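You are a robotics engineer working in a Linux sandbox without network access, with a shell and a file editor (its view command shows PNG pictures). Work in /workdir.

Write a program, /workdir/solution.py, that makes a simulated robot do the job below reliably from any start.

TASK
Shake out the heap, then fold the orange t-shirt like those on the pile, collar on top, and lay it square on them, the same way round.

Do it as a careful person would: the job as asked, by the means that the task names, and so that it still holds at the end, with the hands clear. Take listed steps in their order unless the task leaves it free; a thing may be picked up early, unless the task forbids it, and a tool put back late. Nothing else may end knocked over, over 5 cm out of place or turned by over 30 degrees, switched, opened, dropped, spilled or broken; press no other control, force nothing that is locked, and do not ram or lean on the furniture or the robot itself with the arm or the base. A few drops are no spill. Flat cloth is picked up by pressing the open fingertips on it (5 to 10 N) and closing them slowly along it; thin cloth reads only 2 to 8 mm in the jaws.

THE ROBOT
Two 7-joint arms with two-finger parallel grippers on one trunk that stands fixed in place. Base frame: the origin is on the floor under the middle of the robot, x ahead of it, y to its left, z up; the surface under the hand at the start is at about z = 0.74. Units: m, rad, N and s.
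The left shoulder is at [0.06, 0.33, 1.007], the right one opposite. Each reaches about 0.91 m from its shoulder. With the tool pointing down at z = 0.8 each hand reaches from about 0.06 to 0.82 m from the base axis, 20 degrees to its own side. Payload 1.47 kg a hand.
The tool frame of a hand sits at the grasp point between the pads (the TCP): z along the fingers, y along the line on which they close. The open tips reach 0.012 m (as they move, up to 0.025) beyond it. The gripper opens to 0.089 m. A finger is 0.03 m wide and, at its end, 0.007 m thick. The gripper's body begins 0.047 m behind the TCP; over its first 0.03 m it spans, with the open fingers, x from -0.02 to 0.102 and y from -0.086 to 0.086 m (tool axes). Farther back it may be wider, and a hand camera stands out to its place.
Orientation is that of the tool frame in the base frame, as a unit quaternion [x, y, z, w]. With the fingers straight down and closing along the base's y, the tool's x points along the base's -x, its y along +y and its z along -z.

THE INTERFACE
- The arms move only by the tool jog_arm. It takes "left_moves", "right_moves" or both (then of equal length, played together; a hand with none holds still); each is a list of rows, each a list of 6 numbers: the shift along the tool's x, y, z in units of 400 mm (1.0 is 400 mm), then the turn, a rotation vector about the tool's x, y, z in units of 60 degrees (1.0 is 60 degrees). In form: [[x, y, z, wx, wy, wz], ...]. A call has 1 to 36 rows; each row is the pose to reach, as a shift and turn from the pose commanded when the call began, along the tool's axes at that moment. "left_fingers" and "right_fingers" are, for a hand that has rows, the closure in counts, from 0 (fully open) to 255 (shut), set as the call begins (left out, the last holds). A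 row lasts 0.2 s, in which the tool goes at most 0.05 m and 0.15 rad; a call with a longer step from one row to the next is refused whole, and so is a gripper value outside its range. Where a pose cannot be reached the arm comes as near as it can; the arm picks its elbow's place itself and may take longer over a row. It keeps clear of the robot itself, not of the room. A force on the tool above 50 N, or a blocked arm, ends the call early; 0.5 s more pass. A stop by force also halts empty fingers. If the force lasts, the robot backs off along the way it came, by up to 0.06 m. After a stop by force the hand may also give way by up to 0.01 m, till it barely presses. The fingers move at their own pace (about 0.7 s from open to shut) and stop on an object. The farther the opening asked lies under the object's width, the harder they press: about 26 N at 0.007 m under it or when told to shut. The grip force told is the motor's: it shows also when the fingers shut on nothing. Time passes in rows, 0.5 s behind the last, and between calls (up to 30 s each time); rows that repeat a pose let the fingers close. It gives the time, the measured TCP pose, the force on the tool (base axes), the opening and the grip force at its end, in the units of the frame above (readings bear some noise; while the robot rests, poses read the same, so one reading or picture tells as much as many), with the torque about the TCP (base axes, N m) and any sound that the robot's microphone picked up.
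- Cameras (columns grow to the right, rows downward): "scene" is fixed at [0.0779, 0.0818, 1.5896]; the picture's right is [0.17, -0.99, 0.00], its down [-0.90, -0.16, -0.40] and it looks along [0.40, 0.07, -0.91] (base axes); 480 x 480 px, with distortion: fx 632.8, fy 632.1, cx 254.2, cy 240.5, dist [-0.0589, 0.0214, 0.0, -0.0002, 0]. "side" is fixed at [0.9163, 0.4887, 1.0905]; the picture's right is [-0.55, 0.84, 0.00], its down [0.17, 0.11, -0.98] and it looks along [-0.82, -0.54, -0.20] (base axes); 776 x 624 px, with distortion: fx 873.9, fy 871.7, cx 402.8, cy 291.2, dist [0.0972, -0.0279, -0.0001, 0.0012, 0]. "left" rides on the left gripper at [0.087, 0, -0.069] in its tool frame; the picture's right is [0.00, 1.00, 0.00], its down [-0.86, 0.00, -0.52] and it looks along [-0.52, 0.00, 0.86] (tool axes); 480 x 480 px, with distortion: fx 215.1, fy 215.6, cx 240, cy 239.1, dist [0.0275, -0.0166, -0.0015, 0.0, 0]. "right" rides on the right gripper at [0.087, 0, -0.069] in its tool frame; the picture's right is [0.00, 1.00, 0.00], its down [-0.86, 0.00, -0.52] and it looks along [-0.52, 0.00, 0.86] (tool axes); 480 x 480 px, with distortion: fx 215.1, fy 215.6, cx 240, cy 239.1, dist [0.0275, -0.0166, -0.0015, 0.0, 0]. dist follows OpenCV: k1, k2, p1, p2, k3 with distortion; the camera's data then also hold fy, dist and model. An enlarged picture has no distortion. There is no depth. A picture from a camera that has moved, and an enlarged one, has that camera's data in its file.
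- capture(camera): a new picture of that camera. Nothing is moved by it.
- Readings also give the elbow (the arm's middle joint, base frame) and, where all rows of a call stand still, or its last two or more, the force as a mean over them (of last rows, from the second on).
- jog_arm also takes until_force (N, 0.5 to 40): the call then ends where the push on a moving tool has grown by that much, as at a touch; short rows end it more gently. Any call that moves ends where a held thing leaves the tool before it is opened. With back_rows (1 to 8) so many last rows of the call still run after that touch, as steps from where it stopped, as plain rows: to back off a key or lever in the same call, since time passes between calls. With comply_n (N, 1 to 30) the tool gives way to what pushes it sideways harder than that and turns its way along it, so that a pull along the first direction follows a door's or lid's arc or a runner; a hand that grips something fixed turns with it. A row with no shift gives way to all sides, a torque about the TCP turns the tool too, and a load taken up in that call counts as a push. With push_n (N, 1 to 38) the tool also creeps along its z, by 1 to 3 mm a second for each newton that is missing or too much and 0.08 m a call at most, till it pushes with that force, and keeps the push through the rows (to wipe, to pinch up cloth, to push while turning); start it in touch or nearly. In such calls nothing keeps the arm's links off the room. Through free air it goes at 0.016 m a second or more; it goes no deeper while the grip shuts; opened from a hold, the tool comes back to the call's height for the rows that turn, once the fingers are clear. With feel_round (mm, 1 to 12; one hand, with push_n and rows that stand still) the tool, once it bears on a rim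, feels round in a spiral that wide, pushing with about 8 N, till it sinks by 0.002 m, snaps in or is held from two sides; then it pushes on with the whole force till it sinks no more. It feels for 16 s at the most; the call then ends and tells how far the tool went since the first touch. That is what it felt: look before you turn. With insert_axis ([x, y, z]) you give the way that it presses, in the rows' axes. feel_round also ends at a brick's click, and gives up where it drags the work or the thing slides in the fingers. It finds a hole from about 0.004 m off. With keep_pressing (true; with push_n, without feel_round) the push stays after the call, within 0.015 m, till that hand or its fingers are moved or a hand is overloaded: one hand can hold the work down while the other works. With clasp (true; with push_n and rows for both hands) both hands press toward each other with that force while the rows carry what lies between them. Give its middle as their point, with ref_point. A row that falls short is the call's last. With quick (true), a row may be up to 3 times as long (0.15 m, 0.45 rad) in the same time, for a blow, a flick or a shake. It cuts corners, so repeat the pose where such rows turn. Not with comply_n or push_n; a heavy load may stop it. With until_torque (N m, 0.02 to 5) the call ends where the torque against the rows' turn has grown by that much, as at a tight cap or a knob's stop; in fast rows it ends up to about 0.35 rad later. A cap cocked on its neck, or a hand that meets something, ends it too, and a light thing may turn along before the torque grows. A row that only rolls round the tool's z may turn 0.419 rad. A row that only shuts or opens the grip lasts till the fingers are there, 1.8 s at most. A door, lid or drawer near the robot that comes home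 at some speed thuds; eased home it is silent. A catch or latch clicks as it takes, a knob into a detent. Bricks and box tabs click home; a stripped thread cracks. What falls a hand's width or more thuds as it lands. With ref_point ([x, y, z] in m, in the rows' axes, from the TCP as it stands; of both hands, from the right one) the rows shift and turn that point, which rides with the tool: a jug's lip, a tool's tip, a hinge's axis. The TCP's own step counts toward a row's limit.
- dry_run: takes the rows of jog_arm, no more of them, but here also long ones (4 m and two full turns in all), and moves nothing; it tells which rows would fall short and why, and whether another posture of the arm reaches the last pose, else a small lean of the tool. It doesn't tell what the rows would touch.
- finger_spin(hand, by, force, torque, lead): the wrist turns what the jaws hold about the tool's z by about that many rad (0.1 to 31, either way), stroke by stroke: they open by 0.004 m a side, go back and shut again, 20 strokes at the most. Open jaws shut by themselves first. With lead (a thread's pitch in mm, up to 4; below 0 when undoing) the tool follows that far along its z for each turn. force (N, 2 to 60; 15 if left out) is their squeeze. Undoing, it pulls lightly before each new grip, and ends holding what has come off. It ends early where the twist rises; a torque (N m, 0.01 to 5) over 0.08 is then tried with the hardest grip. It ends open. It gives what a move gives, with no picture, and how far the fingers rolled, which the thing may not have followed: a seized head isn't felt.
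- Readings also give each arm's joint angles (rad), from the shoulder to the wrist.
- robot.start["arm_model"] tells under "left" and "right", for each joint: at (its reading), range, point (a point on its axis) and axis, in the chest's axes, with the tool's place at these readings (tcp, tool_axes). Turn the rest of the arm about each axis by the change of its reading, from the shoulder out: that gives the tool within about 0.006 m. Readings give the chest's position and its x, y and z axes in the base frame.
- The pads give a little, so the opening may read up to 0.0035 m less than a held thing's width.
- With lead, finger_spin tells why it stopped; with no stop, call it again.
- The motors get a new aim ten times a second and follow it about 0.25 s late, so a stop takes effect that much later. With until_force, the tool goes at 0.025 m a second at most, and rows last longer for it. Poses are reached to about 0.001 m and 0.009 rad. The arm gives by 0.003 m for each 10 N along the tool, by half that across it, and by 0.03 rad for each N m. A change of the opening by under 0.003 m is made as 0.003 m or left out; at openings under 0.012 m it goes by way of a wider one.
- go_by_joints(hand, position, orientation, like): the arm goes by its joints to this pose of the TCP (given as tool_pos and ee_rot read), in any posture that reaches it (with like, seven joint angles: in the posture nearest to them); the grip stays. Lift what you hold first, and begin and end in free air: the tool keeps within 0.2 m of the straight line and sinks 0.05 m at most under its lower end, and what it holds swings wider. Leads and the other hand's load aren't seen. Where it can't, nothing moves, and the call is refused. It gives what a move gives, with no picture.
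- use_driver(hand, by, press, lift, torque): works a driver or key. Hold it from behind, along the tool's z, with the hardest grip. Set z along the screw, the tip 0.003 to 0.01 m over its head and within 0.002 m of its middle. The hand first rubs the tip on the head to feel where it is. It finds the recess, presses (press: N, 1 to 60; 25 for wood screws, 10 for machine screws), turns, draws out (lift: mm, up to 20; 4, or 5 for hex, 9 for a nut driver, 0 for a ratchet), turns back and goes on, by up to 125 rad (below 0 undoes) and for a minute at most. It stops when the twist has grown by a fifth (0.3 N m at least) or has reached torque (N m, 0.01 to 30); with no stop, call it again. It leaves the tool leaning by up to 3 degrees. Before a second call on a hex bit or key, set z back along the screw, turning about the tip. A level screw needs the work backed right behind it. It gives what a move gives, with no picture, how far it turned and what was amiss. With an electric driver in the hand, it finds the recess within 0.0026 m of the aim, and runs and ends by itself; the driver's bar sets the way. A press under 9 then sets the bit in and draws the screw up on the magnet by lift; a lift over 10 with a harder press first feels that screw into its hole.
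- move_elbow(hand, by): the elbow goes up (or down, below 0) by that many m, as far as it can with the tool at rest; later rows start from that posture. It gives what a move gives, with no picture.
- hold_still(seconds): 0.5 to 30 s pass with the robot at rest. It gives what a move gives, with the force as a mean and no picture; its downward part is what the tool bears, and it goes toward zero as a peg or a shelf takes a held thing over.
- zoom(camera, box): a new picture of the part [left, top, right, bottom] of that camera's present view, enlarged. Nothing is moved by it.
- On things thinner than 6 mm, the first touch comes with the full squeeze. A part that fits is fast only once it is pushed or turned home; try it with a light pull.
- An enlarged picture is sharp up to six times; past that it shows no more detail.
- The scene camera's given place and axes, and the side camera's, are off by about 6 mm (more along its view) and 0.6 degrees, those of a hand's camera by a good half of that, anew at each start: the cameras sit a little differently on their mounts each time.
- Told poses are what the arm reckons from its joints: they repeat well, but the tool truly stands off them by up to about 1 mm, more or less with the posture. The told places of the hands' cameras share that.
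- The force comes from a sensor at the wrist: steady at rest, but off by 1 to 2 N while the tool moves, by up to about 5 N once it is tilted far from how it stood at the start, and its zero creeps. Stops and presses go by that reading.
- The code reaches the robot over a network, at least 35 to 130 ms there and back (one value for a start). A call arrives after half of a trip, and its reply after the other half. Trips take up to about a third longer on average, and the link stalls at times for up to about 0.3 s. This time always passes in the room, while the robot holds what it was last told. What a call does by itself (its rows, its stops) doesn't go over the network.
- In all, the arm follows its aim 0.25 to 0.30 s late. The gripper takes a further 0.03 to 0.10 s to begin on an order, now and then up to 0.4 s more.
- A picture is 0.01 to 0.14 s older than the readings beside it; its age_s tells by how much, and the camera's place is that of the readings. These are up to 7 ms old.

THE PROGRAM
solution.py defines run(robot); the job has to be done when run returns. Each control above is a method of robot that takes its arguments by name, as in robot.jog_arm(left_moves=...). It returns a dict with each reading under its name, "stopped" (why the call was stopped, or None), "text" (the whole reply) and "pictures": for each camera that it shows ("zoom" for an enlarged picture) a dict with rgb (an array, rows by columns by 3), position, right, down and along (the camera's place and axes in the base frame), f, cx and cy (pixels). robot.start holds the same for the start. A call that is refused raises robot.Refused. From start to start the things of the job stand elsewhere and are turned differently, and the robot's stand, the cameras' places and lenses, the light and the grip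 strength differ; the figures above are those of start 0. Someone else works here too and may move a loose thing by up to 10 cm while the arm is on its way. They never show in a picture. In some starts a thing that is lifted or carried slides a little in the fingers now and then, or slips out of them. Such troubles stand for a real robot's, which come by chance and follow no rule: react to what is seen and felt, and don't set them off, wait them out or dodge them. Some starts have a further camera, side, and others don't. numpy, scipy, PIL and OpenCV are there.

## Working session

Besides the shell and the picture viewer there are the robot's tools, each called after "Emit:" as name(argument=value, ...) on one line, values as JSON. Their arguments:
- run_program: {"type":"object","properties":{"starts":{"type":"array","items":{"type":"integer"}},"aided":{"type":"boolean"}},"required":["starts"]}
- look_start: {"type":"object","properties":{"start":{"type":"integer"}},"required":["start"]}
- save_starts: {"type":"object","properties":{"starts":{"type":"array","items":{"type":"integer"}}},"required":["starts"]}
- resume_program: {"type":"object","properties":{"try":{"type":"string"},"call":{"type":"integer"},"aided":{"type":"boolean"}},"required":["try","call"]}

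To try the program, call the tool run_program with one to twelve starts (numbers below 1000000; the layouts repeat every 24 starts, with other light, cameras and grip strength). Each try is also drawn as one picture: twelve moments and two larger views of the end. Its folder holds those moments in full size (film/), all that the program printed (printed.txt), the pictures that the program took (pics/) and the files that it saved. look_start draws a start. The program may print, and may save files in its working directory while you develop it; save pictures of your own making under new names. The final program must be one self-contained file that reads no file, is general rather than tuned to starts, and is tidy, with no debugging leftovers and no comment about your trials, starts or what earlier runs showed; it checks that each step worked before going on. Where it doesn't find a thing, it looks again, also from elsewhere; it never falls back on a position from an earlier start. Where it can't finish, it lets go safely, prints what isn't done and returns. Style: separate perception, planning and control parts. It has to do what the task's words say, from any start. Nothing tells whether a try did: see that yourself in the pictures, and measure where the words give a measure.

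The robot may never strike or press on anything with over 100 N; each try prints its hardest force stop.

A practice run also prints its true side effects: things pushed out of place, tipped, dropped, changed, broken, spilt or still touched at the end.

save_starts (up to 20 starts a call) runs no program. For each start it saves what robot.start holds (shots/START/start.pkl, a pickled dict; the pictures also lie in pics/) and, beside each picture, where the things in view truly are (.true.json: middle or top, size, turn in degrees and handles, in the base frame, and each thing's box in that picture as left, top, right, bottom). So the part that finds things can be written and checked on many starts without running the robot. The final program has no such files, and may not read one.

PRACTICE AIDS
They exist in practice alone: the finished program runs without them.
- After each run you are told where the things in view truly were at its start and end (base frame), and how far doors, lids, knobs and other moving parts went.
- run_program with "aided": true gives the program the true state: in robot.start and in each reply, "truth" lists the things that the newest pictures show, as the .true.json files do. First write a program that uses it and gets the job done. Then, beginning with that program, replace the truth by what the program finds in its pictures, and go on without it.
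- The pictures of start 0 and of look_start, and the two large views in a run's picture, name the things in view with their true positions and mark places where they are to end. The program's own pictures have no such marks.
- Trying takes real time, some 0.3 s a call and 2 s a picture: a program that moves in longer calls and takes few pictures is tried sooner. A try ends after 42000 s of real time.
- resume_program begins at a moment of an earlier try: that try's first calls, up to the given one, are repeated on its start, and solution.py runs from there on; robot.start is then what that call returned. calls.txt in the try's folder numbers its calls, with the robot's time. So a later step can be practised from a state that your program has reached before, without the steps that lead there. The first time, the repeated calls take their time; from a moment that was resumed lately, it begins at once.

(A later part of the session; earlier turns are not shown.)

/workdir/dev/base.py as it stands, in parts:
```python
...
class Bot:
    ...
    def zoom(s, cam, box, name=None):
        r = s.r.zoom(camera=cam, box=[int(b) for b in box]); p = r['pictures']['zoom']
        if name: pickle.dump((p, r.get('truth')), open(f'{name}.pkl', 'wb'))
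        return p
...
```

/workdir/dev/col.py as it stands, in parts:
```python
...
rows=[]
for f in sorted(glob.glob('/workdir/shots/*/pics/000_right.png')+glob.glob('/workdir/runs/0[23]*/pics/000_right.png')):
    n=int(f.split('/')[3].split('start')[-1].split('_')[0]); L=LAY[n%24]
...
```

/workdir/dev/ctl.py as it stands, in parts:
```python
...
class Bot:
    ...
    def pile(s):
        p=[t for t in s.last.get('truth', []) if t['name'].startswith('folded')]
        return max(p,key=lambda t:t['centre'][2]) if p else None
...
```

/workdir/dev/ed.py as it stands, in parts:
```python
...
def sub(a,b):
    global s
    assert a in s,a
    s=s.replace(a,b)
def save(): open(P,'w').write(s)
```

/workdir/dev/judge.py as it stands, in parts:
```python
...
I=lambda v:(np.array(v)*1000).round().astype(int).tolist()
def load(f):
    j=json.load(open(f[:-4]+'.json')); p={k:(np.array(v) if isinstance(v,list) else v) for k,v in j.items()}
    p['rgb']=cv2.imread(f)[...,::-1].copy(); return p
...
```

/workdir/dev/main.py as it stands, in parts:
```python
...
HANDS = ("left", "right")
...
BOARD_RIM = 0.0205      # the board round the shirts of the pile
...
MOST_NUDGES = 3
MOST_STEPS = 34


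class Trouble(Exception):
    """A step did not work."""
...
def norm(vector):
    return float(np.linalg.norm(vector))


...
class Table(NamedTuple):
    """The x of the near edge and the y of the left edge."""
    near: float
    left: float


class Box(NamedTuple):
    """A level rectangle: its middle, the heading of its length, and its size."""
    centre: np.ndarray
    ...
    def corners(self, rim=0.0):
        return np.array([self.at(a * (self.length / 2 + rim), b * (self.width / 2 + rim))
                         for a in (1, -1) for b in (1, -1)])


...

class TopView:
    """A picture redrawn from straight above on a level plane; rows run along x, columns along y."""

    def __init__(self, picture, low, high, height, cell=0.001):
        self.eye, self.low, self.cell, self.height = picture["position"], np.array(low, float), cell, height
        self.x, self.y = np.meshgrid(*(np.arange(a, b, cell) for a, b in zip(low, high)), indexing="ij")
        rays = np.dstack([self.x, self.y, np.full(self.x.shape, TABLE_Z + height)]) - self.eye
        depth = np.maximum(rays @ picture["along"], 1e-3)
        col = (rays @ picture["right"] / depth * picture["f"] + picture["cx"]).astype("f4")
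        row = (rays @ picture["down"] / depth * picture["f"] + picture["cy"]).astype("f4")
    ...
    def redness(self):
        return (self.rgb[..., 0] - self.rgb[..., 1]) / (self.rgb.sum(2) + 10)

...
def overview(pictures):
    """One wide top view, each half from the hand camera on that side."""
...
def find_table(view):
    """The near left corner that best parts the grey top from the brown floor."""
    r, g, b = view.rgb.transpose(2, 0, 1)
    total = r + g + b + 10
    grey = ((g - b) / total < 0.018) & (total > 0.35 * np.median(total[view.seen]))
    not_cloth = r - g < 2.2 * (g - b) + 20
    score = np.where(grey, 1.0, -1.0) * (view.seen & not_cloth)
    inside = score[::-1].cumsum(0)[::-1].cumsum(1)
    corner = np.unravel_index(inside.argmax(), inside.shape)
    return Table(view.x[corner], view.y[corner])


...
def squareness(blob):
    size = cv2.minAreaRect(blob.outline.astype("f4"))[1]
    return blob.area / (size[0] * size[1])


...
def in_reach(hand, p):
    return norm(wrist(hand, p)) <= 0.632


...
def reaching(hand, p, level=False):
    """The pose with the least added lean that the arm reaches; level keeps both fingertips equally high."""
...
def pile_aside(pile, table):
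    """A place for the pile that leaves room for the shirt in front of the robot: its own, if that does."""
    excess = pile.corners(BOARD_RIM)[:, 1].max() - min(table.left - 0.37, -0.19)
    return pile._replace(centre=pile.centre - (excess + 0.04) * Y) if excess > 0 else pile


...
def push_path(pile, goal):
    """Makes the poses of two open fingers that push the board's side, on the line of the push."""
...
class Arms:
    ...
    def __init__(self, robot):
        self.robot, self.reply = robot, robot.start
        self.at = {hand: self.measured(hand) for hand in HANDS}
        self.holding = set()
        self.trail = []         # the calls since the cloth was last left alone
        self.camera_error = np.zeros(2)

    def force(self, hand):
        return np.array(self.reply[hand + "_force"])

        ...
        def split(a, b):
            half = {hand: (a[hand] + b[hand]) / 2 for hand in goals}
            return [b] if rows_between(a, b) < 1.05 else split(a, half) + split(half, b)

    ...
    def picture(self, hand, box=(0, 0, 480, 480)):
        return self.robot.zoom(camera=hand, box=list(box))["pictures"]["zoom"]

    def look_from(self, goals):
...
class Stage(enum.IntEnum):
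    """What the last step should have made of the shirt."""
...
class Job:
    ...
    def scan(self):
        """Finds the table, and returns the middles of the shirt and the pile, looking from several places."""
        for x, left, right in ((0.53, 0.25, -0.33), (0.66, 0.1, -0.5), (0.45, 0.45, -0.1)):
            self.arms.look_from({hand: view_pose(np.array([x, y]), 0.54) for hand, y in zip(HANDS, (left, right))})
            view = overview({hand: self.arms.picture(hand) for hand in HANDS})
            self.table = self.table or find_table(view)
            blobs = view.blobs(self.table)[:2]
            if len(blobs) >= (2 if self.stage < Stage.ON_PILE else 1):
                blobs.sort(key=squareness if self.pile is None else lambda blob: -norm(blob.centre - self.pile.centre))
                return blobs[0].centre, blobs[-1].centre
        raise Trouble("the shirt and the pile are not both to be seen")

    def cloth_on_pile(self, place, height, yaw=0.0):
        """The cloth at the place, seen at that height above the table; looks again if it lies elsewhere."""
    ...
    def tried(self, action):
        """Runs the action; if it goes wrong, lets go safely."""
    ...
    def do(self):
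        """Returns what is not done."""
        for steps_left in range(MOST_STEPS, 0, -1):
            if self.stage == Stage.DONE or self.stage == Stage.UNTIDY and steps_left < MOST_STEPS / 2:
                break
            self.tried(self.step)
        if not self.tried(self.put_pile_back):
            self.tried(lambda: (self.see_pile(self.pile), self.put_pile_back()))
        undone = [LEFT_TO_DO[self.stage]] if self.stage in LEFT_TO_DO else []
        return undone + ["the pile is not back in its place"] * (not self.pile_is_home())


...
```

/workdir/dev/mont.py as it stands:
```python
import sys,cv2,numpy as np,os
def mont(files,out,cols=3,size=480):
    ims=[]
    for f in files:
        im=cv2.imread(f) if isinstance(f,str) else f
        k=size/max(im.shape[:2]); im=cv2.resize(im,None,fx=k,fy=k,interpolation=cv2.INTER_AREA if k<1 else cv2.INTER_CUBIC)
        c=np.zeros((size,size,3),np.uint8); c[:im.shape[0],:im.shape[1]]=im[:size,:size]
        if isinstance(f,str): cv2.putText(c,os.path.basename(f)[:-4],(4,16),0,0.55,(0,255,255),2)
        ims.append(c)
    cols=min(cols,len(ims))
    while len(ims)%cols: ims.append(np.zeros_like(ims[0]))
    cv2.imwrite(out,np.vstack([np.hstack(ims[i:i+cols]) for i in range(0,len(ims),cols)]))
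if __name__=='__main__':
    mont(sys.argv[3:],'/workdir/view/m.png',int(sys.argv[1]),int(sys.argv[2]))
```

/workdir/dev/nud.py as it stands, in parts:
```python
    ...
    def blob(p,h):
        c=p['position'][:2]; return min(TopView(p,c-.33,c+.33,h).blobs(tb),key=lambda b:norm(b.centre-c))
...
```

Emit:
run_program(starts=[200111,200014,200063,200086,200064,200006,200076,200117,200062,200008,200115,200097], aided=true)

```text
start 200111: the program ran to its end; ended at 28 s after 14 calls; force stops 0; side effects: none; picture: runs/037_start200111/film.png
truly, at the start (base frame, m): orange t-shirt middle [0.379, -0.111, 0.772], its own corners (two of the hem, then the upper outer ends) [[0.403, -0.187, 0.741], [0.377, -0.119, 0.741], [0.463, -0.039, 0.741], [0.318, -0.184, 0.741]], the middle of its top edge [0.381, -0.025, 0.745], 21% lying open; folded orange t-shirt middle [0.567, -0.474, 0.783], turned -84.0 degrees; folded orange t-shirt middle [0.564, -0.477, 0.762], turned -85.0 degrees; pile board middle [0.562, -0.477, 0.746], turned -84.0 degrees
truly, at the end (base frame, m): orange t-shirt middle [0.379, -0.111, 0.772], its own corners (two of the hem, then the upper outer ends) [[0.403, -0.187, 0.741], [0.377, -0.119, 0.741], [0.463, -0.039, 0.741], [0.318, -0.184, 0.741]], the middle of its top edge [0.381, -0.025, 0.745], 21% lying open
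[0.258 0.065] [ 0.558 -0.473] [0.129 0.24  0.179] 0.053 [-0.001  0.002]

start 200014: the program ran to its end; ended at 27 s after 13 calls; force stops 0; side effects: none; picture: runs/037_start200014/film.png
truly, at the start (base frame, m): orange t-shirt middle [0.623, -0.131, 0.772], its own corners (two of the hem, then the upper outer ends) [[0.62, -0.21, 0.741], [0.619, -0.138, 0.741], [0.726, -0.092, 0.741], [0.541, -0.178, 0.741]], the middle of its top edge [0.654, -0.05, 0.745], 20% lying open
truly, at the end (base frame, m): orange t-shirt middle [0.623, -0.131, 0.772], its own corners (two of the hem, then the upper outer ends) [[0.62, -0.21, 0.741], [0.619, -0.138, 0.741], [0.726, -0.092, 0.741], [0.541, -0.178, 0.741]], the middle of its top edge [0.654, -0.05, 0.745], 20% lying open
[ 0.411 -0.031] [ 0.628 -0.511] [-0.136  0.222  0.181] 0.053 [0.0049 0.0044]

start 200063: the program ran to its end; ended at 25 s after 13 calls; force stops 0; side effects: none; picture: runs/037_start200063/film.png
truly, at the start (base frame, m): orange t-shirt middle [0.379, -0.111, 0.772], its own corners (two of the hem, then the upper outer ends) [[0.403, -0.187, 0.741], [0.377, -0.119, 0.741], [0.463, -0.039, 0.741], [0.318, -0.184, 0.741]], the middle of its top edge [0.381, -0.025, 0.745], 21% lying open; folded orange t-shirt middle [0.567, -0.474, 0.783], turned -84.0 degrees; folded orange t-shirt middle [0.565, -0.477, 0.762], turned -85.0 degrees; pile board middle [0.562, -0.477, 0.746], turned -84.0 degrees
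truly, at the end (base frame, m): orange t-shirt middle [0.379, -0.111, 0.772], its own corners (two of the hem, then the upper outer ends) [[0.403, -0.187, 0.741], [0.377, -0.119, 0.741], [0.463, -0.039, 0.741], [0.318, -0.184, 0.741]], the middle of its top edge [0.381, -0.025, 0.745], 21% lying open
[0.249 0.074] [ 0.566 -0.472] [0.112 0.222 0.18 ] 0.053 [0.001  0.0011]

start 200086: the program ran to its end; ended at 25 s after 13 calls; force stops 0; side effects: none; picture: runs/037_start200086/film.png
truly, at the start (base frame, m): orange t-shirt middle [0.623, -0.131, 0.772], its own corners (two of the hem, then the upper outer ends) [[0.62, -0.21, 0.741], [0.619, -0.138, 0.741], [0.726, -0.092, 0.741], [0.541, -0.178, 0.741]], the middle of its top edge [0.654, -0.05, 0.745], 20% lying open
truly, at the end (base frame, m): orange t-shirt middle [0.623, -0.131, 0.772], its own corners (two of the hem, then the upper outer ends) [[0.62, -0.21, 0.741], [0.619, -0.138, 0.741], [0.726, -0.092, 0.741], [0.541, -0.178, 0.741]], the middle of its top edge [0.654, -0.05, 0.745], 20% lying open
[0.399 0.062] [ 0.627 -0.509] [-0.143  0.221  0.18 ] 0.053 [-0.0002 -0.0047]

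start 200064: the program ran to its end; ended at 29 s after 15 calls; force stops 0; side effects: none; picture: runs/037_start200064/film.png
truly, at the start (base frame, m): orange t-shirt middle [0.394, 0.091, 0.772], its own corners (two of the hem, then the upper outer ends) [[0.414, 0.014, 0.741], [0.392, 0.084, 0.741], [0.482, 0.158, 0.741], [0.329, 0.023, 0.741]], the middle of its top edge [0.401, 0.178, 0.745], 21% lying open; folded orange t-shirt middle [0.497, -0.347, 0.783], turned -79.0 degrees
truly, at the end (base frame, m): orange t-shirt middle [0.394, 0.091, 0.772], its own corners (two of the hem, then the upper outer ends) [[0.414, 0.014, 0.741], [0.392, 0.084, 0.741], [0.482, 0.158, 0.741], [0.329, 0.023, 0.741]], the middle of its top edge [0.401, 0.178, 0.745], 21% lying open
[0.258 0.275] [ 0.496 -0.345] [0.212 0.217 0.176] 0.053 [0.0044 0.0007]

start 200006: the program ran to its end; ended at 26 s after 12 calls; force stops 0; side effects: none; picture: runs/037_start200006/film.png
truly, at the start (base frame, m): orange t-shirt middle [0.463, -0.087, 0.772], its own corners (two of the hem, then the upper outer ends) [[0.448, -0.165, 0.741], [0.458, -0.093, 0.741], [0.57, -0.062, 0.741], [0.375, -0.122, 0.741]], the middle of its top edge [0.504, -0.011, 0.745], 21% lying open
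truly, at the end (base frame, m): orange t-shirt middle [0.463, -0.087, 0.772], its own corners (two of the hem, then the upper outer ends) [[0.448, -0.165, 0.741], [0.458, -0.093, 0.741], [0.57, -0.062, 0.741], [0.375, -0.122, 0.741]], the middle of its top edge [0.504, -0.011, 0.745], 21% lying open
[0.294 0.122] [ 0.508 -0.466] [-0.285  0.22   0.178] 0.054 [0.0001 0.0011]

start 200076: the program ran to its end; ended at 28 s after 14 calls; force stops 0; side effects: none; picture: runs/037_start200076/film.png
truly, at the start (base frame, m): orange t-shirt middle [0.547, -0.048, 0.772], its own corners (two of the hem, then the upper outer ends) [[0.539, -0.127, 0.741], [0.543, -0.054, 0.741], [0.652, -0.015, 0.741], [0.463, -0.09, 0.741]], the middle of its top edge [0.583, 0.031, 0.745], 20% lying open; folded orange t-shirt middle [0.524, -0.505, 0.783], turned -117.0 degrees; folded orange t-shirt middle [0.521, -0.507, 0.762], turned -118.0 degrees; pile board middle [0.518, -0.505, 0.746], turned -118.0 degrees
truly, at the end (base frame, m): orange t-shirt middle [0.547, -0.048, 0.772], its own corners (two of the hem, then the upper outer ends) [[0.539, -0.127, 0.741], [0.543, -0.054, 0.741], [0.652, -0.015, 0.741], [0.463, -0.09, 0.741]], the middle of its top edge [0.583, 0.031, 0.745], 20% lying open
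[ 0.294 -0.244] [ 0.524 -0.501] [-0.47   0.222  0.179] 0.055 [0.0032 0.0025]

start 200117: the program ran to its end; ended at 28 s after 13 calls; force stops 0; side effects: none; picture: runs/037_start200117/film.png
truly, at the start (base frame, m): orange t-shirt middle [0.634, 0.09, 0.772], its own corners (two of the hem, then the upper outer ends) [[0.654, 0.013, 0.741], [0.632, 0.083, 0.741], [0.722, 0.157, 0.741], [0.569, 0.022, 0.741]], the middle of its top edge [0.641, 0.177, 0.745], 21% lying open; folded orange t-shirt middle [0.626, -0.444, 0.783], turned -81.0 degrees; folded orange t-shirt middle [0.624, -0.448, 0.762], turned -82.0 degrees; pile board middle [0.621, -0.448, 0.746], turned -81.0 degrees
truly, at the end (base frame, m): orange t-shirt middle [0.634, 0.09, 0.772], its own corners (two of the hem, then the upper outer ends) [[0.654, 0.013, 0.741], [0.632, 0.083, 0.741], [0.722, 0.157, 0.741], [0.569, 0.022, 0.741]], the middle of its top edge [0.641, 0.177, 0.745], 21% lying open
[0.399 0.215] [ 0.625 -0.444] [0.173 0.22  0.178] 0.053 [ 0.0012 -0.    ]

start 200062: the program ran to its end; ended at 27 s after 13 calls; force stops 0; side effects: none; picture: runs/037_start200062/film.png
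truly, at the start (base frame, m): orange t-shirt middle [0.623, -0.131, 0.772], its own corners (two of the hem, then the upper outer ends) [[0.62, -0.21, 0.741], [0.619, -0.138, 0.741], [0.726, -0.092, 0.741], [0.541, -0.178, 0.741]], the middle of its top edge [0.654, -0.05, 0.745], 20% lying open; folded orange t-shirt middle [0.63, -0.511, 0.783], turned -98.0 degrees; folded orange t-shirt middle [0.627, -0.514, 0.762], turned -100.0 degrees; pile board middle [0.624, -0.513, 0.746], turned -99.0 degrees
truly, at the end (base frame, m): orange t-shirt middle [0.623, -0.131, 0.772], its own corners (two of the hem, then the upper outer ends) [[0.62, -0.21, 0.741], [0.619, -0.138, 0.741], [0.726, -0.092, 0.741], [0.541, -0.178, 0.741]], the middle of its top edge [0.654, -0.05, 0.745], 20% lying open
[0.405 0.062] [ 0.628 -0.511] [-0.135  0.219  0.178] 0.053 [0.001 0.001]

start 200008: the program ran to its end; ended at 24 s after 12 calls; force stops 0; side effects: none; picture: runs/037_start200008/film.png
truly, at the start (base frame, m): orange t-shirt middle [0.475, 0.053, 0.772], its own corners (two of the hem, then the upper outer ends) [[0.483, -0.026, 0.741], [0.471, 0.046, 0.741], [0.571, 0.106, 0.741], [0.4, -0.006, 0.741]], the middle of its top edge [0.494, 0.137, 0.745], 21% lying open; folded orange t-shirt middle [0.497, -0.404, 0.783], turned -75.0 degrees; folded orange t-shirt middle [0.496, -0.408, 0.762], turned -76.0 degrees; pile board middle [0.493, -0.408, 0.746], turned -76.0 degrees
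truly, at the end (base frame, m): orange t-shirt middle [0.475, 0.053, 0.772], its own corners (two of the hem, then the upper outer ends) [[0.483, -0.026, 0.741], [0.471, 0.046, 0.741], [0.571, 0.106, 0.741], [0.4, -0.006, 0.741]], the middle of its top edge [0.494, 0.137, 0.745], 21% lying open
[0.252 0.173] [ 0.497 -0.405] [0.283 0.221 0.178] 0.054 [0.0002 0.0026]

start 200115: the program ran to its end; ended at 32 s after 15 calls; force stops 0; side effects: none; picture: runs/037_start200115/film.png
truly, at the start (base frame, m): orange t-shirt middle [0.5, -0.076, 0.772], its own corners (two of the hem, then the upper outer ends) [[0.508, -0.154, 0.741], [0.496, -0.082, 0.741], [0.596, -0.022, 0.741], [0.425, -0.134, 0.741]], the middle of its top edge [0.518, 0.009, 0.745], 20% lying open; folded orange t-shirt middle [0.505, -0.523, 0.783], turned -102.0 degrees; folded orange t-shirt middle [0.501, -0.525, 0.762], turned -104.0 degrees
truly, at the end (base frame, m): orange t-shirt middle [0.5, -0.076, 0.772], its own corners (two of the hem, then the upper outer ends) [[0.508, -0.154, 0.741], [0.496, -0.082, 0.741], [0.596, -0.022, 0.741], [0.425, -0.134, 0.741]], the middle of its top edge [0.518, 0.009, 0.745], 20% lying open
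[0.303 0.113] [ 0.501 -0.522] [-0.212  0.219  0.177] 0.052 [0.0064 0.0014]

start 200097: the program ran to its end; ended at 30 s after 15 calls; force stops 0; side effects: none; picture: runs/037_start200097/film.png
truly, at the start (base frame, m): orange t-shirt middle [0.424, 0.049, 0.772], its own corners (two of the hem, then the upper outer ends) [[0.441, -0.028, 0.741], [0.422, 0.042, 0.741], [0.514, 0.113, 0.741], [0.357, -0.016, 0.741]], the middle of its top edge [0.434, 0.136, 0.745], 21% lying open
truly, at the end (base frame, m): orange t-shirt middle [0.424, 0.049, 0.772], its own corners (two of the hem, then the upper outer ends) [[0.441, -0.028, 0.741], [0.422, 0.042, 0.741], [0.514, 0.113, 0.741], [0.357, -0.016, 0.741]], the middle of its top edge [0.434, 0.136, 0.745], 21% lying open
[0.249 0.17 ] [ 0.494 -0.484] [-0.028  0.222  0.179] 0.053 [-0.0003 -0.0026]
```

```bash
cd /workdir; cp dev/main_029.py solution.py; ls -d runs/031*; python3 dev/mont.py 6 300 $(for d in runs/031_start*; do ls $d/pics/*_zoom.png | head -2; done)
```

```text
ls: cannot access 'runs/031*': No such file or directory
ls: cannot access 'runs/031_start*/pics/*_zoom.png': No such file or directory
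Traceback (most recent call last):
  File "/workdir/dev/mont.py", line 14, in <module>
    mont(sys.argv[3:],'/workdir/view/m.png',int(sys.argv[1]),int(sys.argv[2]))
    ~~~~^^^^^^^^^^^^^^^^^^^^^^^^^^^^^^^^^^^^^^^^^^^^^^^^^^^^^^^^^^^^^^^^^^^^^^
  File "/workdir/dev/mont.py", line 11, in mont
    while len(ims)%cols: ims.append(np.zeros_like(ims[0]))
          ~~~~~~~~^~~~~
ZeroDivisionError: integer modulo by zero
```

View /workdir/view/m.png

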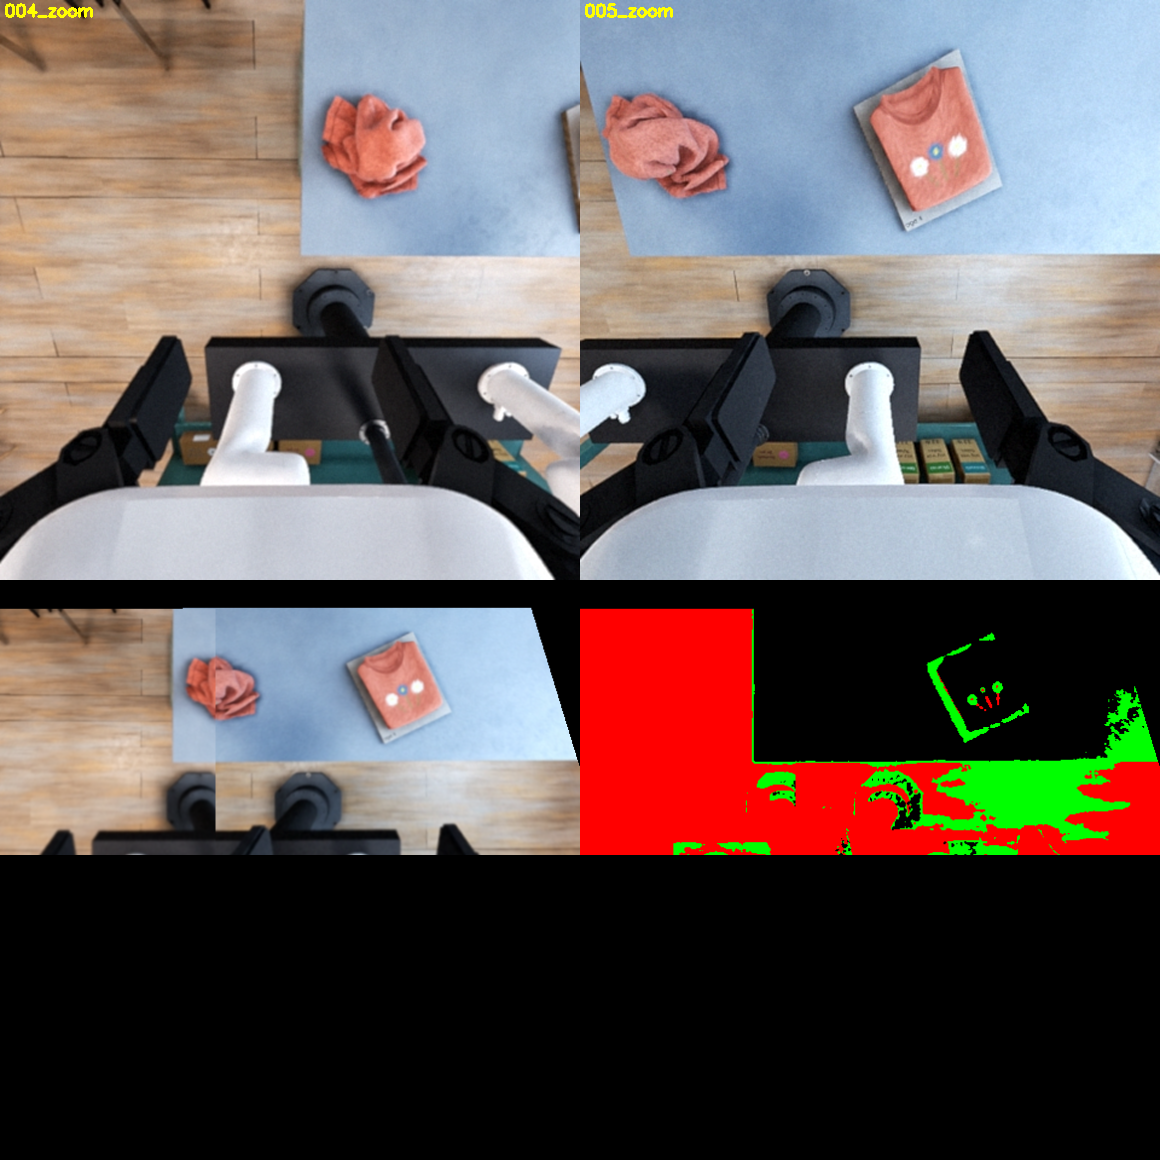

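```bash
cd /workdir; python3 dev/mont.py 6 300 $(for n in 200111 200014 200076 200008 200115; do ls runs/037_start$n/pics/*_zoom.png | head -5; echo runs/037_start$n/pics/000_right.png; done)
```

```text
(no output)
```

View /workdir/view/m.png

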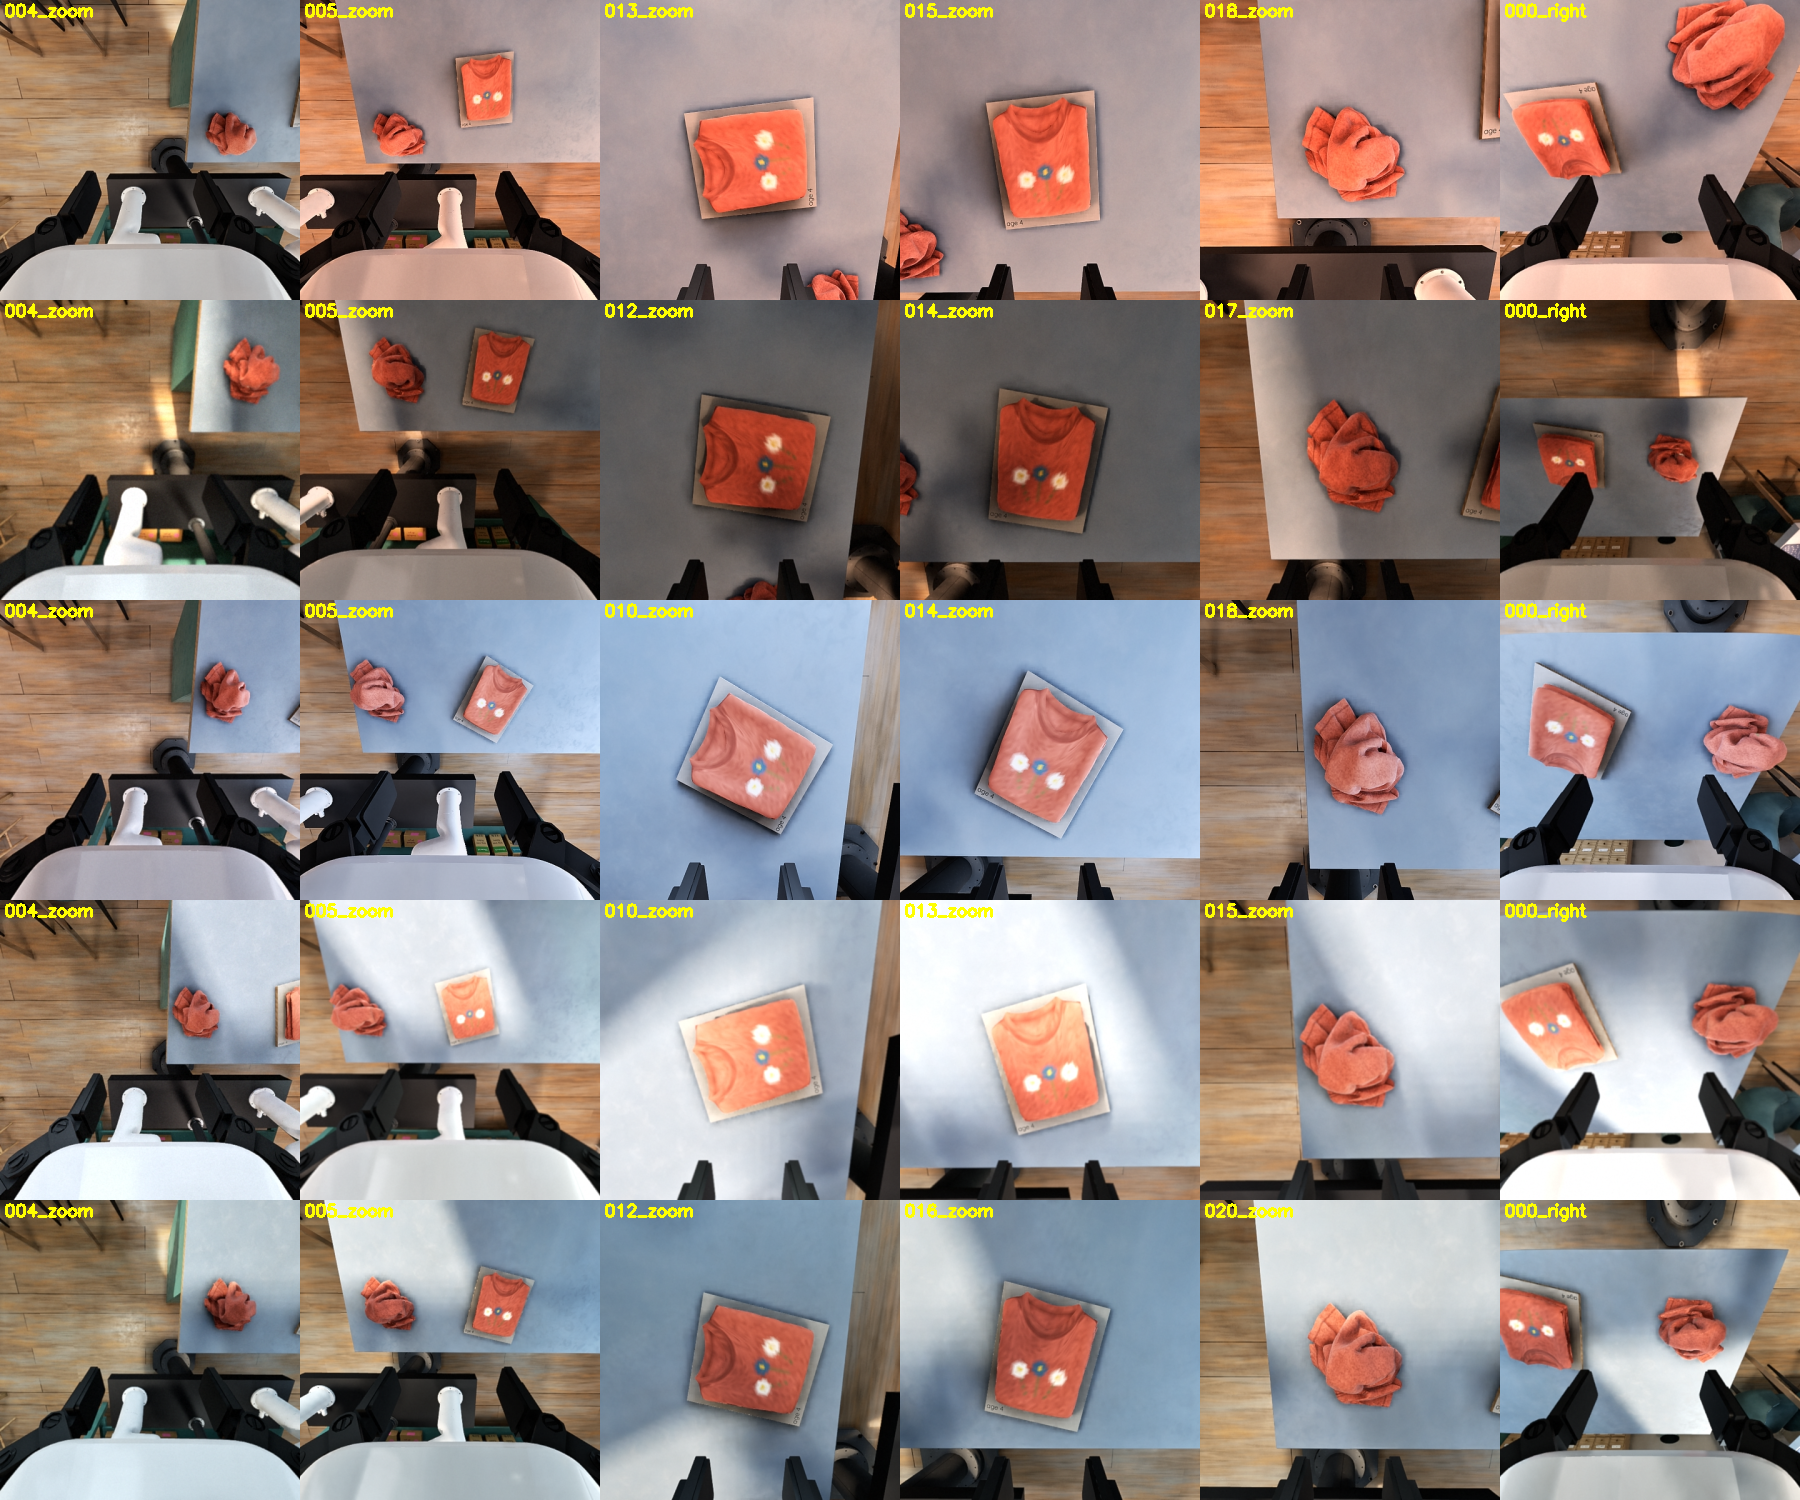

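```bash
cd /workdir; cat > dev/col2.py <<'E'
import sys,glob,pickle
sys.path.insert(0,'/workdir/dev')
from judge import *
def stats(p,L):
    white=np.median(p['rgb'][440:475,170:310].reshape(-1,3),0)
    p=dict(p); p['rgb']=p['rgb'][:275]
    v=TopView(p,(.0,-1),(1.,1.),0.,.005); r,g,b=v.rgb.transpose(2,0,1); t=r+g+b+10
    on=v.seen&(v.x>L['near']+.03)&(v.y<L['left']-.03); off=v.seen&((v.x<L['near']-.03)|(v.y>L['left']+.03))&(t>150)&(r>b)
    cl=on&ndimage.binary_erosion(v.redness()>.1,iterations=2); tab=on&~ndimage.binary_dilation(v.redness()>.06,iterations=8)
    med=lambda m:np.median(v.rgb[m],0) if m.sum()>60 else np.full(3,np.nan)
    return white,med(tab),med(off),med(cl)
S={'start':[],'wide':[]}
for f in sorted(glob.glob('/workdir/shots/*/pics/000_right.png')+glob.glob('/workdir/runs/0[23]*/pics/000_right.png')):
    n=int(f.split('/')[3].split('start')[-1].split('_')[0]); L=LAY[n%24]
    for k,h in enumerate(HANDS):
        S['start'].append((f'{n}{h[0]}',*stats(load(f.replace('right',h)),L)))
        z=sorted(glob.glob(f[:-13]+'*_zoom.png'))
        if z: S['wide'].append((f'{n}{h[0]}',*stats(load(z[k]),L)))
pickle.dump(S,open('/tmp/col2.pkl','wb'))
for key,R in S.items():
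    W=np.array([r[1] for r in R]); print(key,len(R),'white level',np.percentile(W.mean(1),[0,10,50,90,100]).round(),'mean ratio',(W/W.mean(1)[:,None]).mean(0).round(3))
    for k,name in ((2,'table'),(3,'floor'),(4,'cloth')):
      for power in (0,1,1.4):
        A=np.array([r[k] for r in R])*(W.mean(1)[:,None]/W)**power; t=A.sum(1)+10; out=''
        for nm,x in (('b-r',(A[:,2]-A[:,0])/t),('g-b',(A[:,1]-A[:,2])/t),('r-g',(A[:,0]-A[:,1])/t)):
            out+=f' | {nm} sd {np.nanstd(x):.3f} {np.nanpercentile(x,[0,50,100]).round(3)}'
        print('  ',name,power,out)
E
python3 dev/col2.py
```

```text
start 370 white level [ 88. 135. 185. 220. 255.] mean ratio [1.007 1.001 0.992]
   table 0  | b-r sd 0.029 [-0.047  0.075  0.153] | g-b sd 0.016 [-0.073 -0.037  0.013] | r-g sd 0.015 [-0.08  -0.038  0.043]
   table 1  | b-r sd 0.020 [0.007 0.079 0.142] | g-b sd 0.011 [-0.087 -0.039 -0.003] | r-g sd 0.010 [-0.061 -0.039 -0.004]
   table 1.4  | b-r sd 0.024 [0.001 0.08  0.162] | g-b sd 0.013 [-0.101 -0.04  -0.001] | r-g sd 0.011 [-0.07  -0.04   0.001]
   floor 0  | b-r sd 0.035 [-0.326 -0.175 -0.088] | g-b sd 0.015 [0.047 0.086 0.125] | r-g sd 0.024 [0.041 0.09  0.213]
   floor 1  | b-r sd 0.029 [-0.277 -0.172 -0.103] | g-b sd 0.012 [0.052 0.084 0.12 ] | r-g sd 0.019 [0.047 0.088 0.157]
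   floor 1.4  | b-r sd 0.031 [-0.274 -0.171 -0.088] | g-b sd 0.013 [0.046 0.083 0.121] | r-g sd 0.020 [0.042 0.087 0.153]
   cloth 0  | b-r sd 0.051 [-0.505 -0.324 -0.19 ] | g-b sd 0.010 [0.018 0.052 0.083] | r-g sd 0.044 [0.169 0.274 0.432]
   cloth 1  | b-r sd 0.046 [-0.464 -0.318 -0.219] | g-b sd 0.007 [0.023 0.051 0.071] | r-g sd 0.042 [0.178 0.268 0.395]
   cloth 1.4  | b-r sd 0.048 [-0.447 -0.315 -0.221] | g-b sd 0.008 [0.015 0.05  0.068] | r-g sd 0.043 [0.182 0.269 0.38 ]
wide 72 white level [ 91. 142. 189. 233. 253.] mean ratio [0.974 1.001 1.025]
   table 0  | b-r sd 0.033 [-0.032  0.083  0.149] | g-b sd 0.016 [-0.07  -0.038  0.001] | r-g sd 0.019 [-0.079 -0.042  0.033]
   table 1  | b-r sd 0.023 [-0.005  0.062  0.101] | g-b sd 0.012 [-0.05  -0.028  0.001] | r-g sd 0.013 [-0.052 -0.032  0.004]
   table 1.4  | b-r sd 0.027 [-0.017  0.053  0.125] | g-b sd 0.014 [-0.058 -0.025  0.005] | r-g sd 0.015 [-0.071 -0.027  0.012]
   floor 0  | b-r sd 0.039 [-0.278 -0.16  -0.069] | g-b sd 0.015 [0.032 0.078 0.112] | r-g sd 0.026 [0.023 0.081 0.166]
   floor 1  | b-r sd 0.029 [-0.257 -0.175 -0.116] | g-b sd 0.011 [0.055 0.084 0.107] | r-g sd 0.019 [0.053 0.092 0.151]
   floor 1.4  | b-r sd 0.030 [-0.269 -0.184 -0.098] | g-b sd 0.011 [0.059 0.087 0.111] | r-g sd 0.021 [0.033 0.098 0.158]
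   cloth 0  | b-r sd 0.056 [-0.477 -0.319 -0.185] | g-b sd 0.012 [0.023 0.052 0.086] | r-g sd 0.049 [0.161 0.268 0.401]
   cloth 1  | b-r sd 0.048 [-0.498 -0.333 -0.237] | g-b sd 0.009 [0.035 0.056 0.083] | r-g sd 0.044 [0.192 0.279 0.421]
   cloth 1.4  | b-r sd 0.048 [-0.508 -0.342 -0.237] | g-b sd 0.009 [0.036 0.058 0.081] | r-g sd 0.045 [0.188 0.285 0.429]
```

```bash
cd /workdir/dev; cat ed.py; cat > /tmp/e.py <<'E'
from ed import *
sub('''MOST_STEPS = 34
''','''MOST_STEPS = 34
MOST_FAILURES = 6       # in a row
''')
sub('''    near: float
    left: float
''','''    near: float
    left: float

    def bears(self, place):
        return place[0] > self.near + 0.04 and place[1] < self.left - 0.04
''')
sub('''class TopView:
''','''def colour_cast(picture):
    """A hand camera's gain for each colour, from the hand's white housing at the foot of a whole picture."""
    rows, cols = picture["rgb"].shape[:2]
    white = np.median(picture["rgb"][-rows // 16:, 3 * cols // 8:5 * cols // 8], axis=(0, 1)) + 1
    return np.clip(white / white.mean(), 0.85, 1.15)


def balanced(picture, cast):
    """The picture without the cast. Highlights are saturated whatever the gain, and stay so."""
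    colours = [np.interp(picture["rgb"][..., k], (0, 190 * gain, 255), (0, 190, 255)) for k, gain in enumerate(cast)]
    return {**picture, "rgb": np.dstack(colours)}


class TopView:
''')
sub('''    grey = ((g - b) / total < 0.018) & (total > 0.35 * np.median(total[view.seen]))
    not_cloth = r - g < 2.2 * (g - b) + 20
    score = np.where(grey, 1.0, -1.0) * (view.seen & not_cloth)
''','''    grey = ((r - b) / total < 0.055) & (total > 0.35 * np.median(total[view.seen]))
    cloth = (view.redness() > 0.1) & (r - g > 2.2 * (g - b))
    score = np.where(grey, 1.0, -1.0) * (view.seen & ~cloth)
''')
sub('''        self.camera_error = np.zeros(2)

''','''        self.camera_error = np.zeros(2)
        self.casts = {}

''')
sub('''        return self.robot.zoom(camera=hand, box=list(box))["pictures"]["zoom"]
''','''        """A camera's first picture has to be a whole one: it tells the colour cast."""
        picture = self.robot.zoom(camera=hand, box=list(box))["pictures"]["zoom"]
        return balanced(picture, self.casts.setdefault(hand, colour_cast(picture)))
''')
sub('''            self.table = self.table or find_table(view)
            blobs = view.blobs(self.table)[:2]
            if len(blobs) >= (2 if self.stage < Stage.ON_PILE else 1):
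                blobs.sort(key=squareness if self.pile is None else lambda blob: -norm(blob.centre - self.pile.centre))
                return blobs[0].centre, blobs[-1].centre
        raise Trouble("the shirt and the pile are not both to be seen")
''','''            table = self.table or find_table(view)
            blobs = [blob for blob in view.blobs(table) if table.bears(blob.centre)][:2]
            if len(blobs) >= (2 if self.stage < Stage.ON_PILE else 1):
                self.table = table
                blobs.sort(key=squareness if self.pile is None else lambda blob: -norm(blob.centre - self.pile.centre))
                return blobs[0].centre, blobs[-1].centre
        raise Trouble("the shirt and the pile are not both to be seen on the table")
''')
sub('''    """A place for the pile that leaves room for the shirt in front of the robot: its own, if that does."""
    excess = pile.corners(BOARD_RIM)[:, 1].max() - min(table.left - 0.37, -0.19)
    return pile._replace(centre=pile.centre - (excess + 0.04) * Y) if excess > 0 else pile
''','''    """A place for the pile that leaves room for the shirt and from which it can be pushed back; else its own."""
    excess = pile.corners(BOARD_RIM)[:, 1].max() - min(table.left - 0.37, -0.19)
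    goal = pile._replace(centre=pile.centre - (excess + 0.04) * Y)
    return goal if excess > 0 and in_reach("right", reaching("right", push_path(goal, pile)(0, 0.02), level=True)) else pile
''')
sub('''        for steps_left in range(MOST_STEPS, 0, -1):
            if self.stage == Stage.DONE or self.stage == Stage.UNTIDY and steps_left < MOST_STEPS / 2:
                break
            self.tried(self.step)
''','''        failures = 0
        for steps_left in range(MOST_STEPS, 0, -1):
            too_late = self.stage == Stage.UNTIDY and steps_left < MOST_STEPS / 2
            if self.stage == Stage.DONE or too_late or failures == MOST_FAILURES:
                break
            failures = 0 if self.tried(self.step) else failures + 1
''')
save()
E
cp /tmp/e.py e_tmp.py; python3 e_tmp.py; rm e_tmp.py; diff main.py main_029.py | wc -l
cat > tb2.py <<'E'
"""find_table on every stored overview, as taken and under made-up casts"""
import sys,glob,pickle
sys.path.insert(0,'/workdir/dev')
from judge import *
def sets():
    for d in sorted(glob.glob('/workdir/runs/0*_start*')):
        n=int(d.split('start')[1].split('_')[0])
        if 'resum' in d or d.split('/')[-1][:3] in ('027','028'): continue
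        z=sorted(glob.glob(d+'/pics/*_zoom.png'))
        if z and int(d.split('/')[-1][:3])>=29: yield d,n,[load(f) for f in z]
        elif glob.glob(d+'/v01.pkl'):
            ps=[pickle.load(open(f,'rb')) for f in sorted(glob.glob(d+'/v*.pkl'))]
            yield d,n,[p[0] if isinstance(p,tuple) else p for p in ps]
def tint(p,g): return {**p,'rgb':np.clip(p['rgb']*np.array(g),0,255).astype('u1')}
if __name__=='__main__':
    worst=[];cnt=0
    for d,n,ps in sets():
        L=LAY[n%24]
        if ps[0]['f']>280 or ps[1]['f']>280: continue
        cnt+=1
        for g in ((1,1,1),(1.1,1,.92),(.92,1,1.1),(1.05,.95,1.05),(.95,1.05,.95),(.6,.6,.6),(1.3,1.3,1.3)):
            q=[tint(p,g) for p in ps[:2]]; v=overview({h:balanced(p,colour_cast(p)) for h,p in zip(HANDS,q)}); t=find_table(v)
            bs=[b for b in v.blobs(t) if t.bears(b.centre)]; e=max(abs(t.near-L['near']),abs(t.left-L['left']))
            ok=len(bs)>=2 and norm(min(bs[:2],key=squareness).centre-L['c'])<.04
            if e>.02 or not ok or len(bs)>2: print(d[14:],g,np.round(t,3),L['near'],L['left'],[(I(b.centre),round(squareness(b),2)) for b in bs])
            worst.append(e)
    print(cnt,np.percentile(worst,[50,90,99,100]))
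E
python3 tb2.py 2>&1 | tail -40
```

```text
P='/workdir/dev/main.py'
s=open(P).read()
def rep(a,b,new):
    global s
    i=s.index(a); j=s.index(b,i); s=s[:i]+new+s[j:]
def sub(a,b):
    global s
    assert a in s,a
    s=s.replace(a,b)
def save(): open(P,'w').write(s)
68
030_start120015 (1.3, 1.3, 1.3) [0.291 0.23 ] 0.4 0.21 [([633, -458], 0.94), ([621, 82], 0.74), ([345, -876], 0.71), ([353, 21], 0.72)]
030_start120016 (1, 1, 1) [0.246 0.2  ] 0.25 0.17 [([493, -408], 0.93), ([477, 58], 0.74)]
030_start120016 (1.1, 1, 0.92) [0.246 0.2  ] 0.25 0.17 [([493, -408], 0.93), ([477, 58], 0.74)]
030_start120016 (0.92, 1, 1.1) [0.246 0.2  ] 0.25 0.17 [([493, -408], 0.93), ([477, 58], 0.74)]
030_start120016 (1.05, 0.95, 1.05) [0.246 0.2  ] 0.25 0.17 [([493, -408], 0.93), ([477, 58], 0.74)]
030_start120016 (0.95, 1.05, 0.95) [0.246 0.2  ] 0.25 0.17 [([493, -408], 0.93), ([477, 58], 0.74)]
030_start120016 (0.6, 0.6, 0.6) [0.246 0.2  ] 0.25 0.17 [([493, -408], 0.93), ([477, 58], 0.74)]
030_start120016 (1.3, 1.3, 1.3) [0.246 0.209] 0.25 0.17 [([493, -408], 0.93), ([477, 58], 0.74)]
030_start120020 (1, 1, 1) [0.249 0.068] 0.25 0.04 [([427, -606], 0.94), ([399, -118], 0.74)]
030_start120020 (1.1, 1, 0.92) [0.249 0.068] 0.25 0.04 [([427, -607], 0.93), ([399, -118], 0.74)]
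030_start120020 (0.92, 1, 1.1) [0.249 0.068] 0.25 0.04 [([428, -605], 0.93), ([399, -118], 0.75)]
030_start120020 (1.05, 0.95, 1.05) [0.249 0.068] 0.25 0.04 [([427, -606], 0.93), ([399, -118], 0.75)]
030_start120020 (0.95, 1.05, 0.95) [0.249 0.068] 0.25 0.04 [([428, -605], 0.93), ([399, -118], 0.75)]
030_start120020 (0.6, 0.6, 0.6) [0.249 0.068] 0.25 0.04 [([427, -606], 0.93), ([399, -118], 0.74)]
030_start120020 (1.3, 1.3, 1.3) [0.246 0.068] 0.25 0.04 [([426, -607], 0.93), ([398, -117], 0.74)]
037_start200006 (1, 1, 1) [0.297 0.173] 0.31 0.11 [([507, -476], 0.93), ([468, -72], 0.75)]
037_start200006 (1.1, 1, 0.92) [0.297 0.173] 0.31 0.11 [([507, -476], 0.93), ([468, -72], 0.75)]
037_start200006 (0.92, 1, 1.1) [0.297 0.173] 0.31 0.11 [([508, -475], 0.93), ([468, -72], 0.75)]
037_start200006 (1.05, 0.95, 1.05) [0.297 0.173] 0.31 0.11 [([507, -476], 0.93), ([468, -72], 0.75)]
037_start200006 (0.95, 1.05, 0.95) [0.297 0.173] 0.31 0.11 [([507, -475], 0.93), ([468, -72], 0.75)]
037_start200006 (0.6, 0.6, 0.6) [0.297 0.173] 0.31 0.11 [([507, -475], 0.93), ([468, -72], 0.75)]
037_start200006 (1.3, 1.3, 1.3) [0.297 0.173] 0.31 0.11 [([507, -476], 0.93), ([468, -72], 0.75)]
037_start200008 (0.92, 1, 1.1) [0.252 0.194] 0.25 0.17 [([496, -409], 0.93), ([478, 54], 0.77)]
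037_start200008 (1.3, 1.3, 1.3) [0.252 0.194] 0.25 0.17 [([491, -407], 0.9), ([478, 54], 0.76)]
037_start200097 (1, 1, 1) [0.246 0.197] 0.26 0.16 [([493, -500], 0.94), ([425, 51], 0.74)]
037_start200097 (1.1, 1, 0.92) [0.246 0.197] 0.26 0.16 [([493, -501], 0.94), ([427, 52], 0.74)]
037_start200097 (0.92, 1, 1.1) [0.246 0.197] 0.26 0.16 [([493, -499], 0.94), ([421, 48], 0.71)]
037_start200097 (1.05, 0.95, 1.05) [0.246 0.197] 0.26 0.16 [([493, -500], 0.94), ([426, 52], 0.74)]
037_start200097 (0.95, 1.05, 0.95) [0.246 0.197] 0.26 0.16 [([493, -500], 0.94), ([423, 49], 0.72)]
037_start200097 (0.6, 0.6, 0.6) [0.246 0.197] 0.26 0.16 [([493, -500], 0.94), ([385, 20], 0.55)]
037_start200097 (1.3, 1.3, 1.3) [0.246 0.197] 0.26 0.16 [([492, -501], 0.93), ([425, 52], 0.73)]
037_start200111 (1.3, 1.3, 1.3) [0.255 0.068] 0.25 0.06 [([564, -485], 0.85), ([376, -98], 0.75), ([326, -729], 0.28)]
037_start200115 (1, 1, 1) [0.303 0.167] 0.3 0.11 [([507, -537], 0.93), ([510, -65], 0.74)]
037_start200115 (1.1, 1, 0.92) [0.303 0.167] 0.3 0.11 [([507, -537], 0.94), ([510, -65], 0.74)]
037_start200115 (0.92, 1, 1.1) [0.303 0.167] 0.3 0.11 [([507, -537], 0.94), ([510, -65], 0.74)]
037_start200115 (1.05, 0.95, 1.05) [0.303 0.167] 0.3 0.11 [([507, -537], 0.93), ([510, -65], 0.74)]
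037_start200115 (0.95, 1.05, 0.95) [0.303 0.167] 0.3 0.11 [([507, -537], 0.93), ([510, -65], 0.74)]
037_start200115 (0.6, 0.6, 0.6) [0.303 0.167] 0.3 0.11 [([507, -537], 0.93), ([509, -65], 0.74)]
037_start200115 (1.3, 1.3, 1.3) [0.303 0.167] 0.3 0.11 [([507, -537], 0.93), ([511, -65], 0.73)]
96 [0.008 0.056 0.081 0.205]
```

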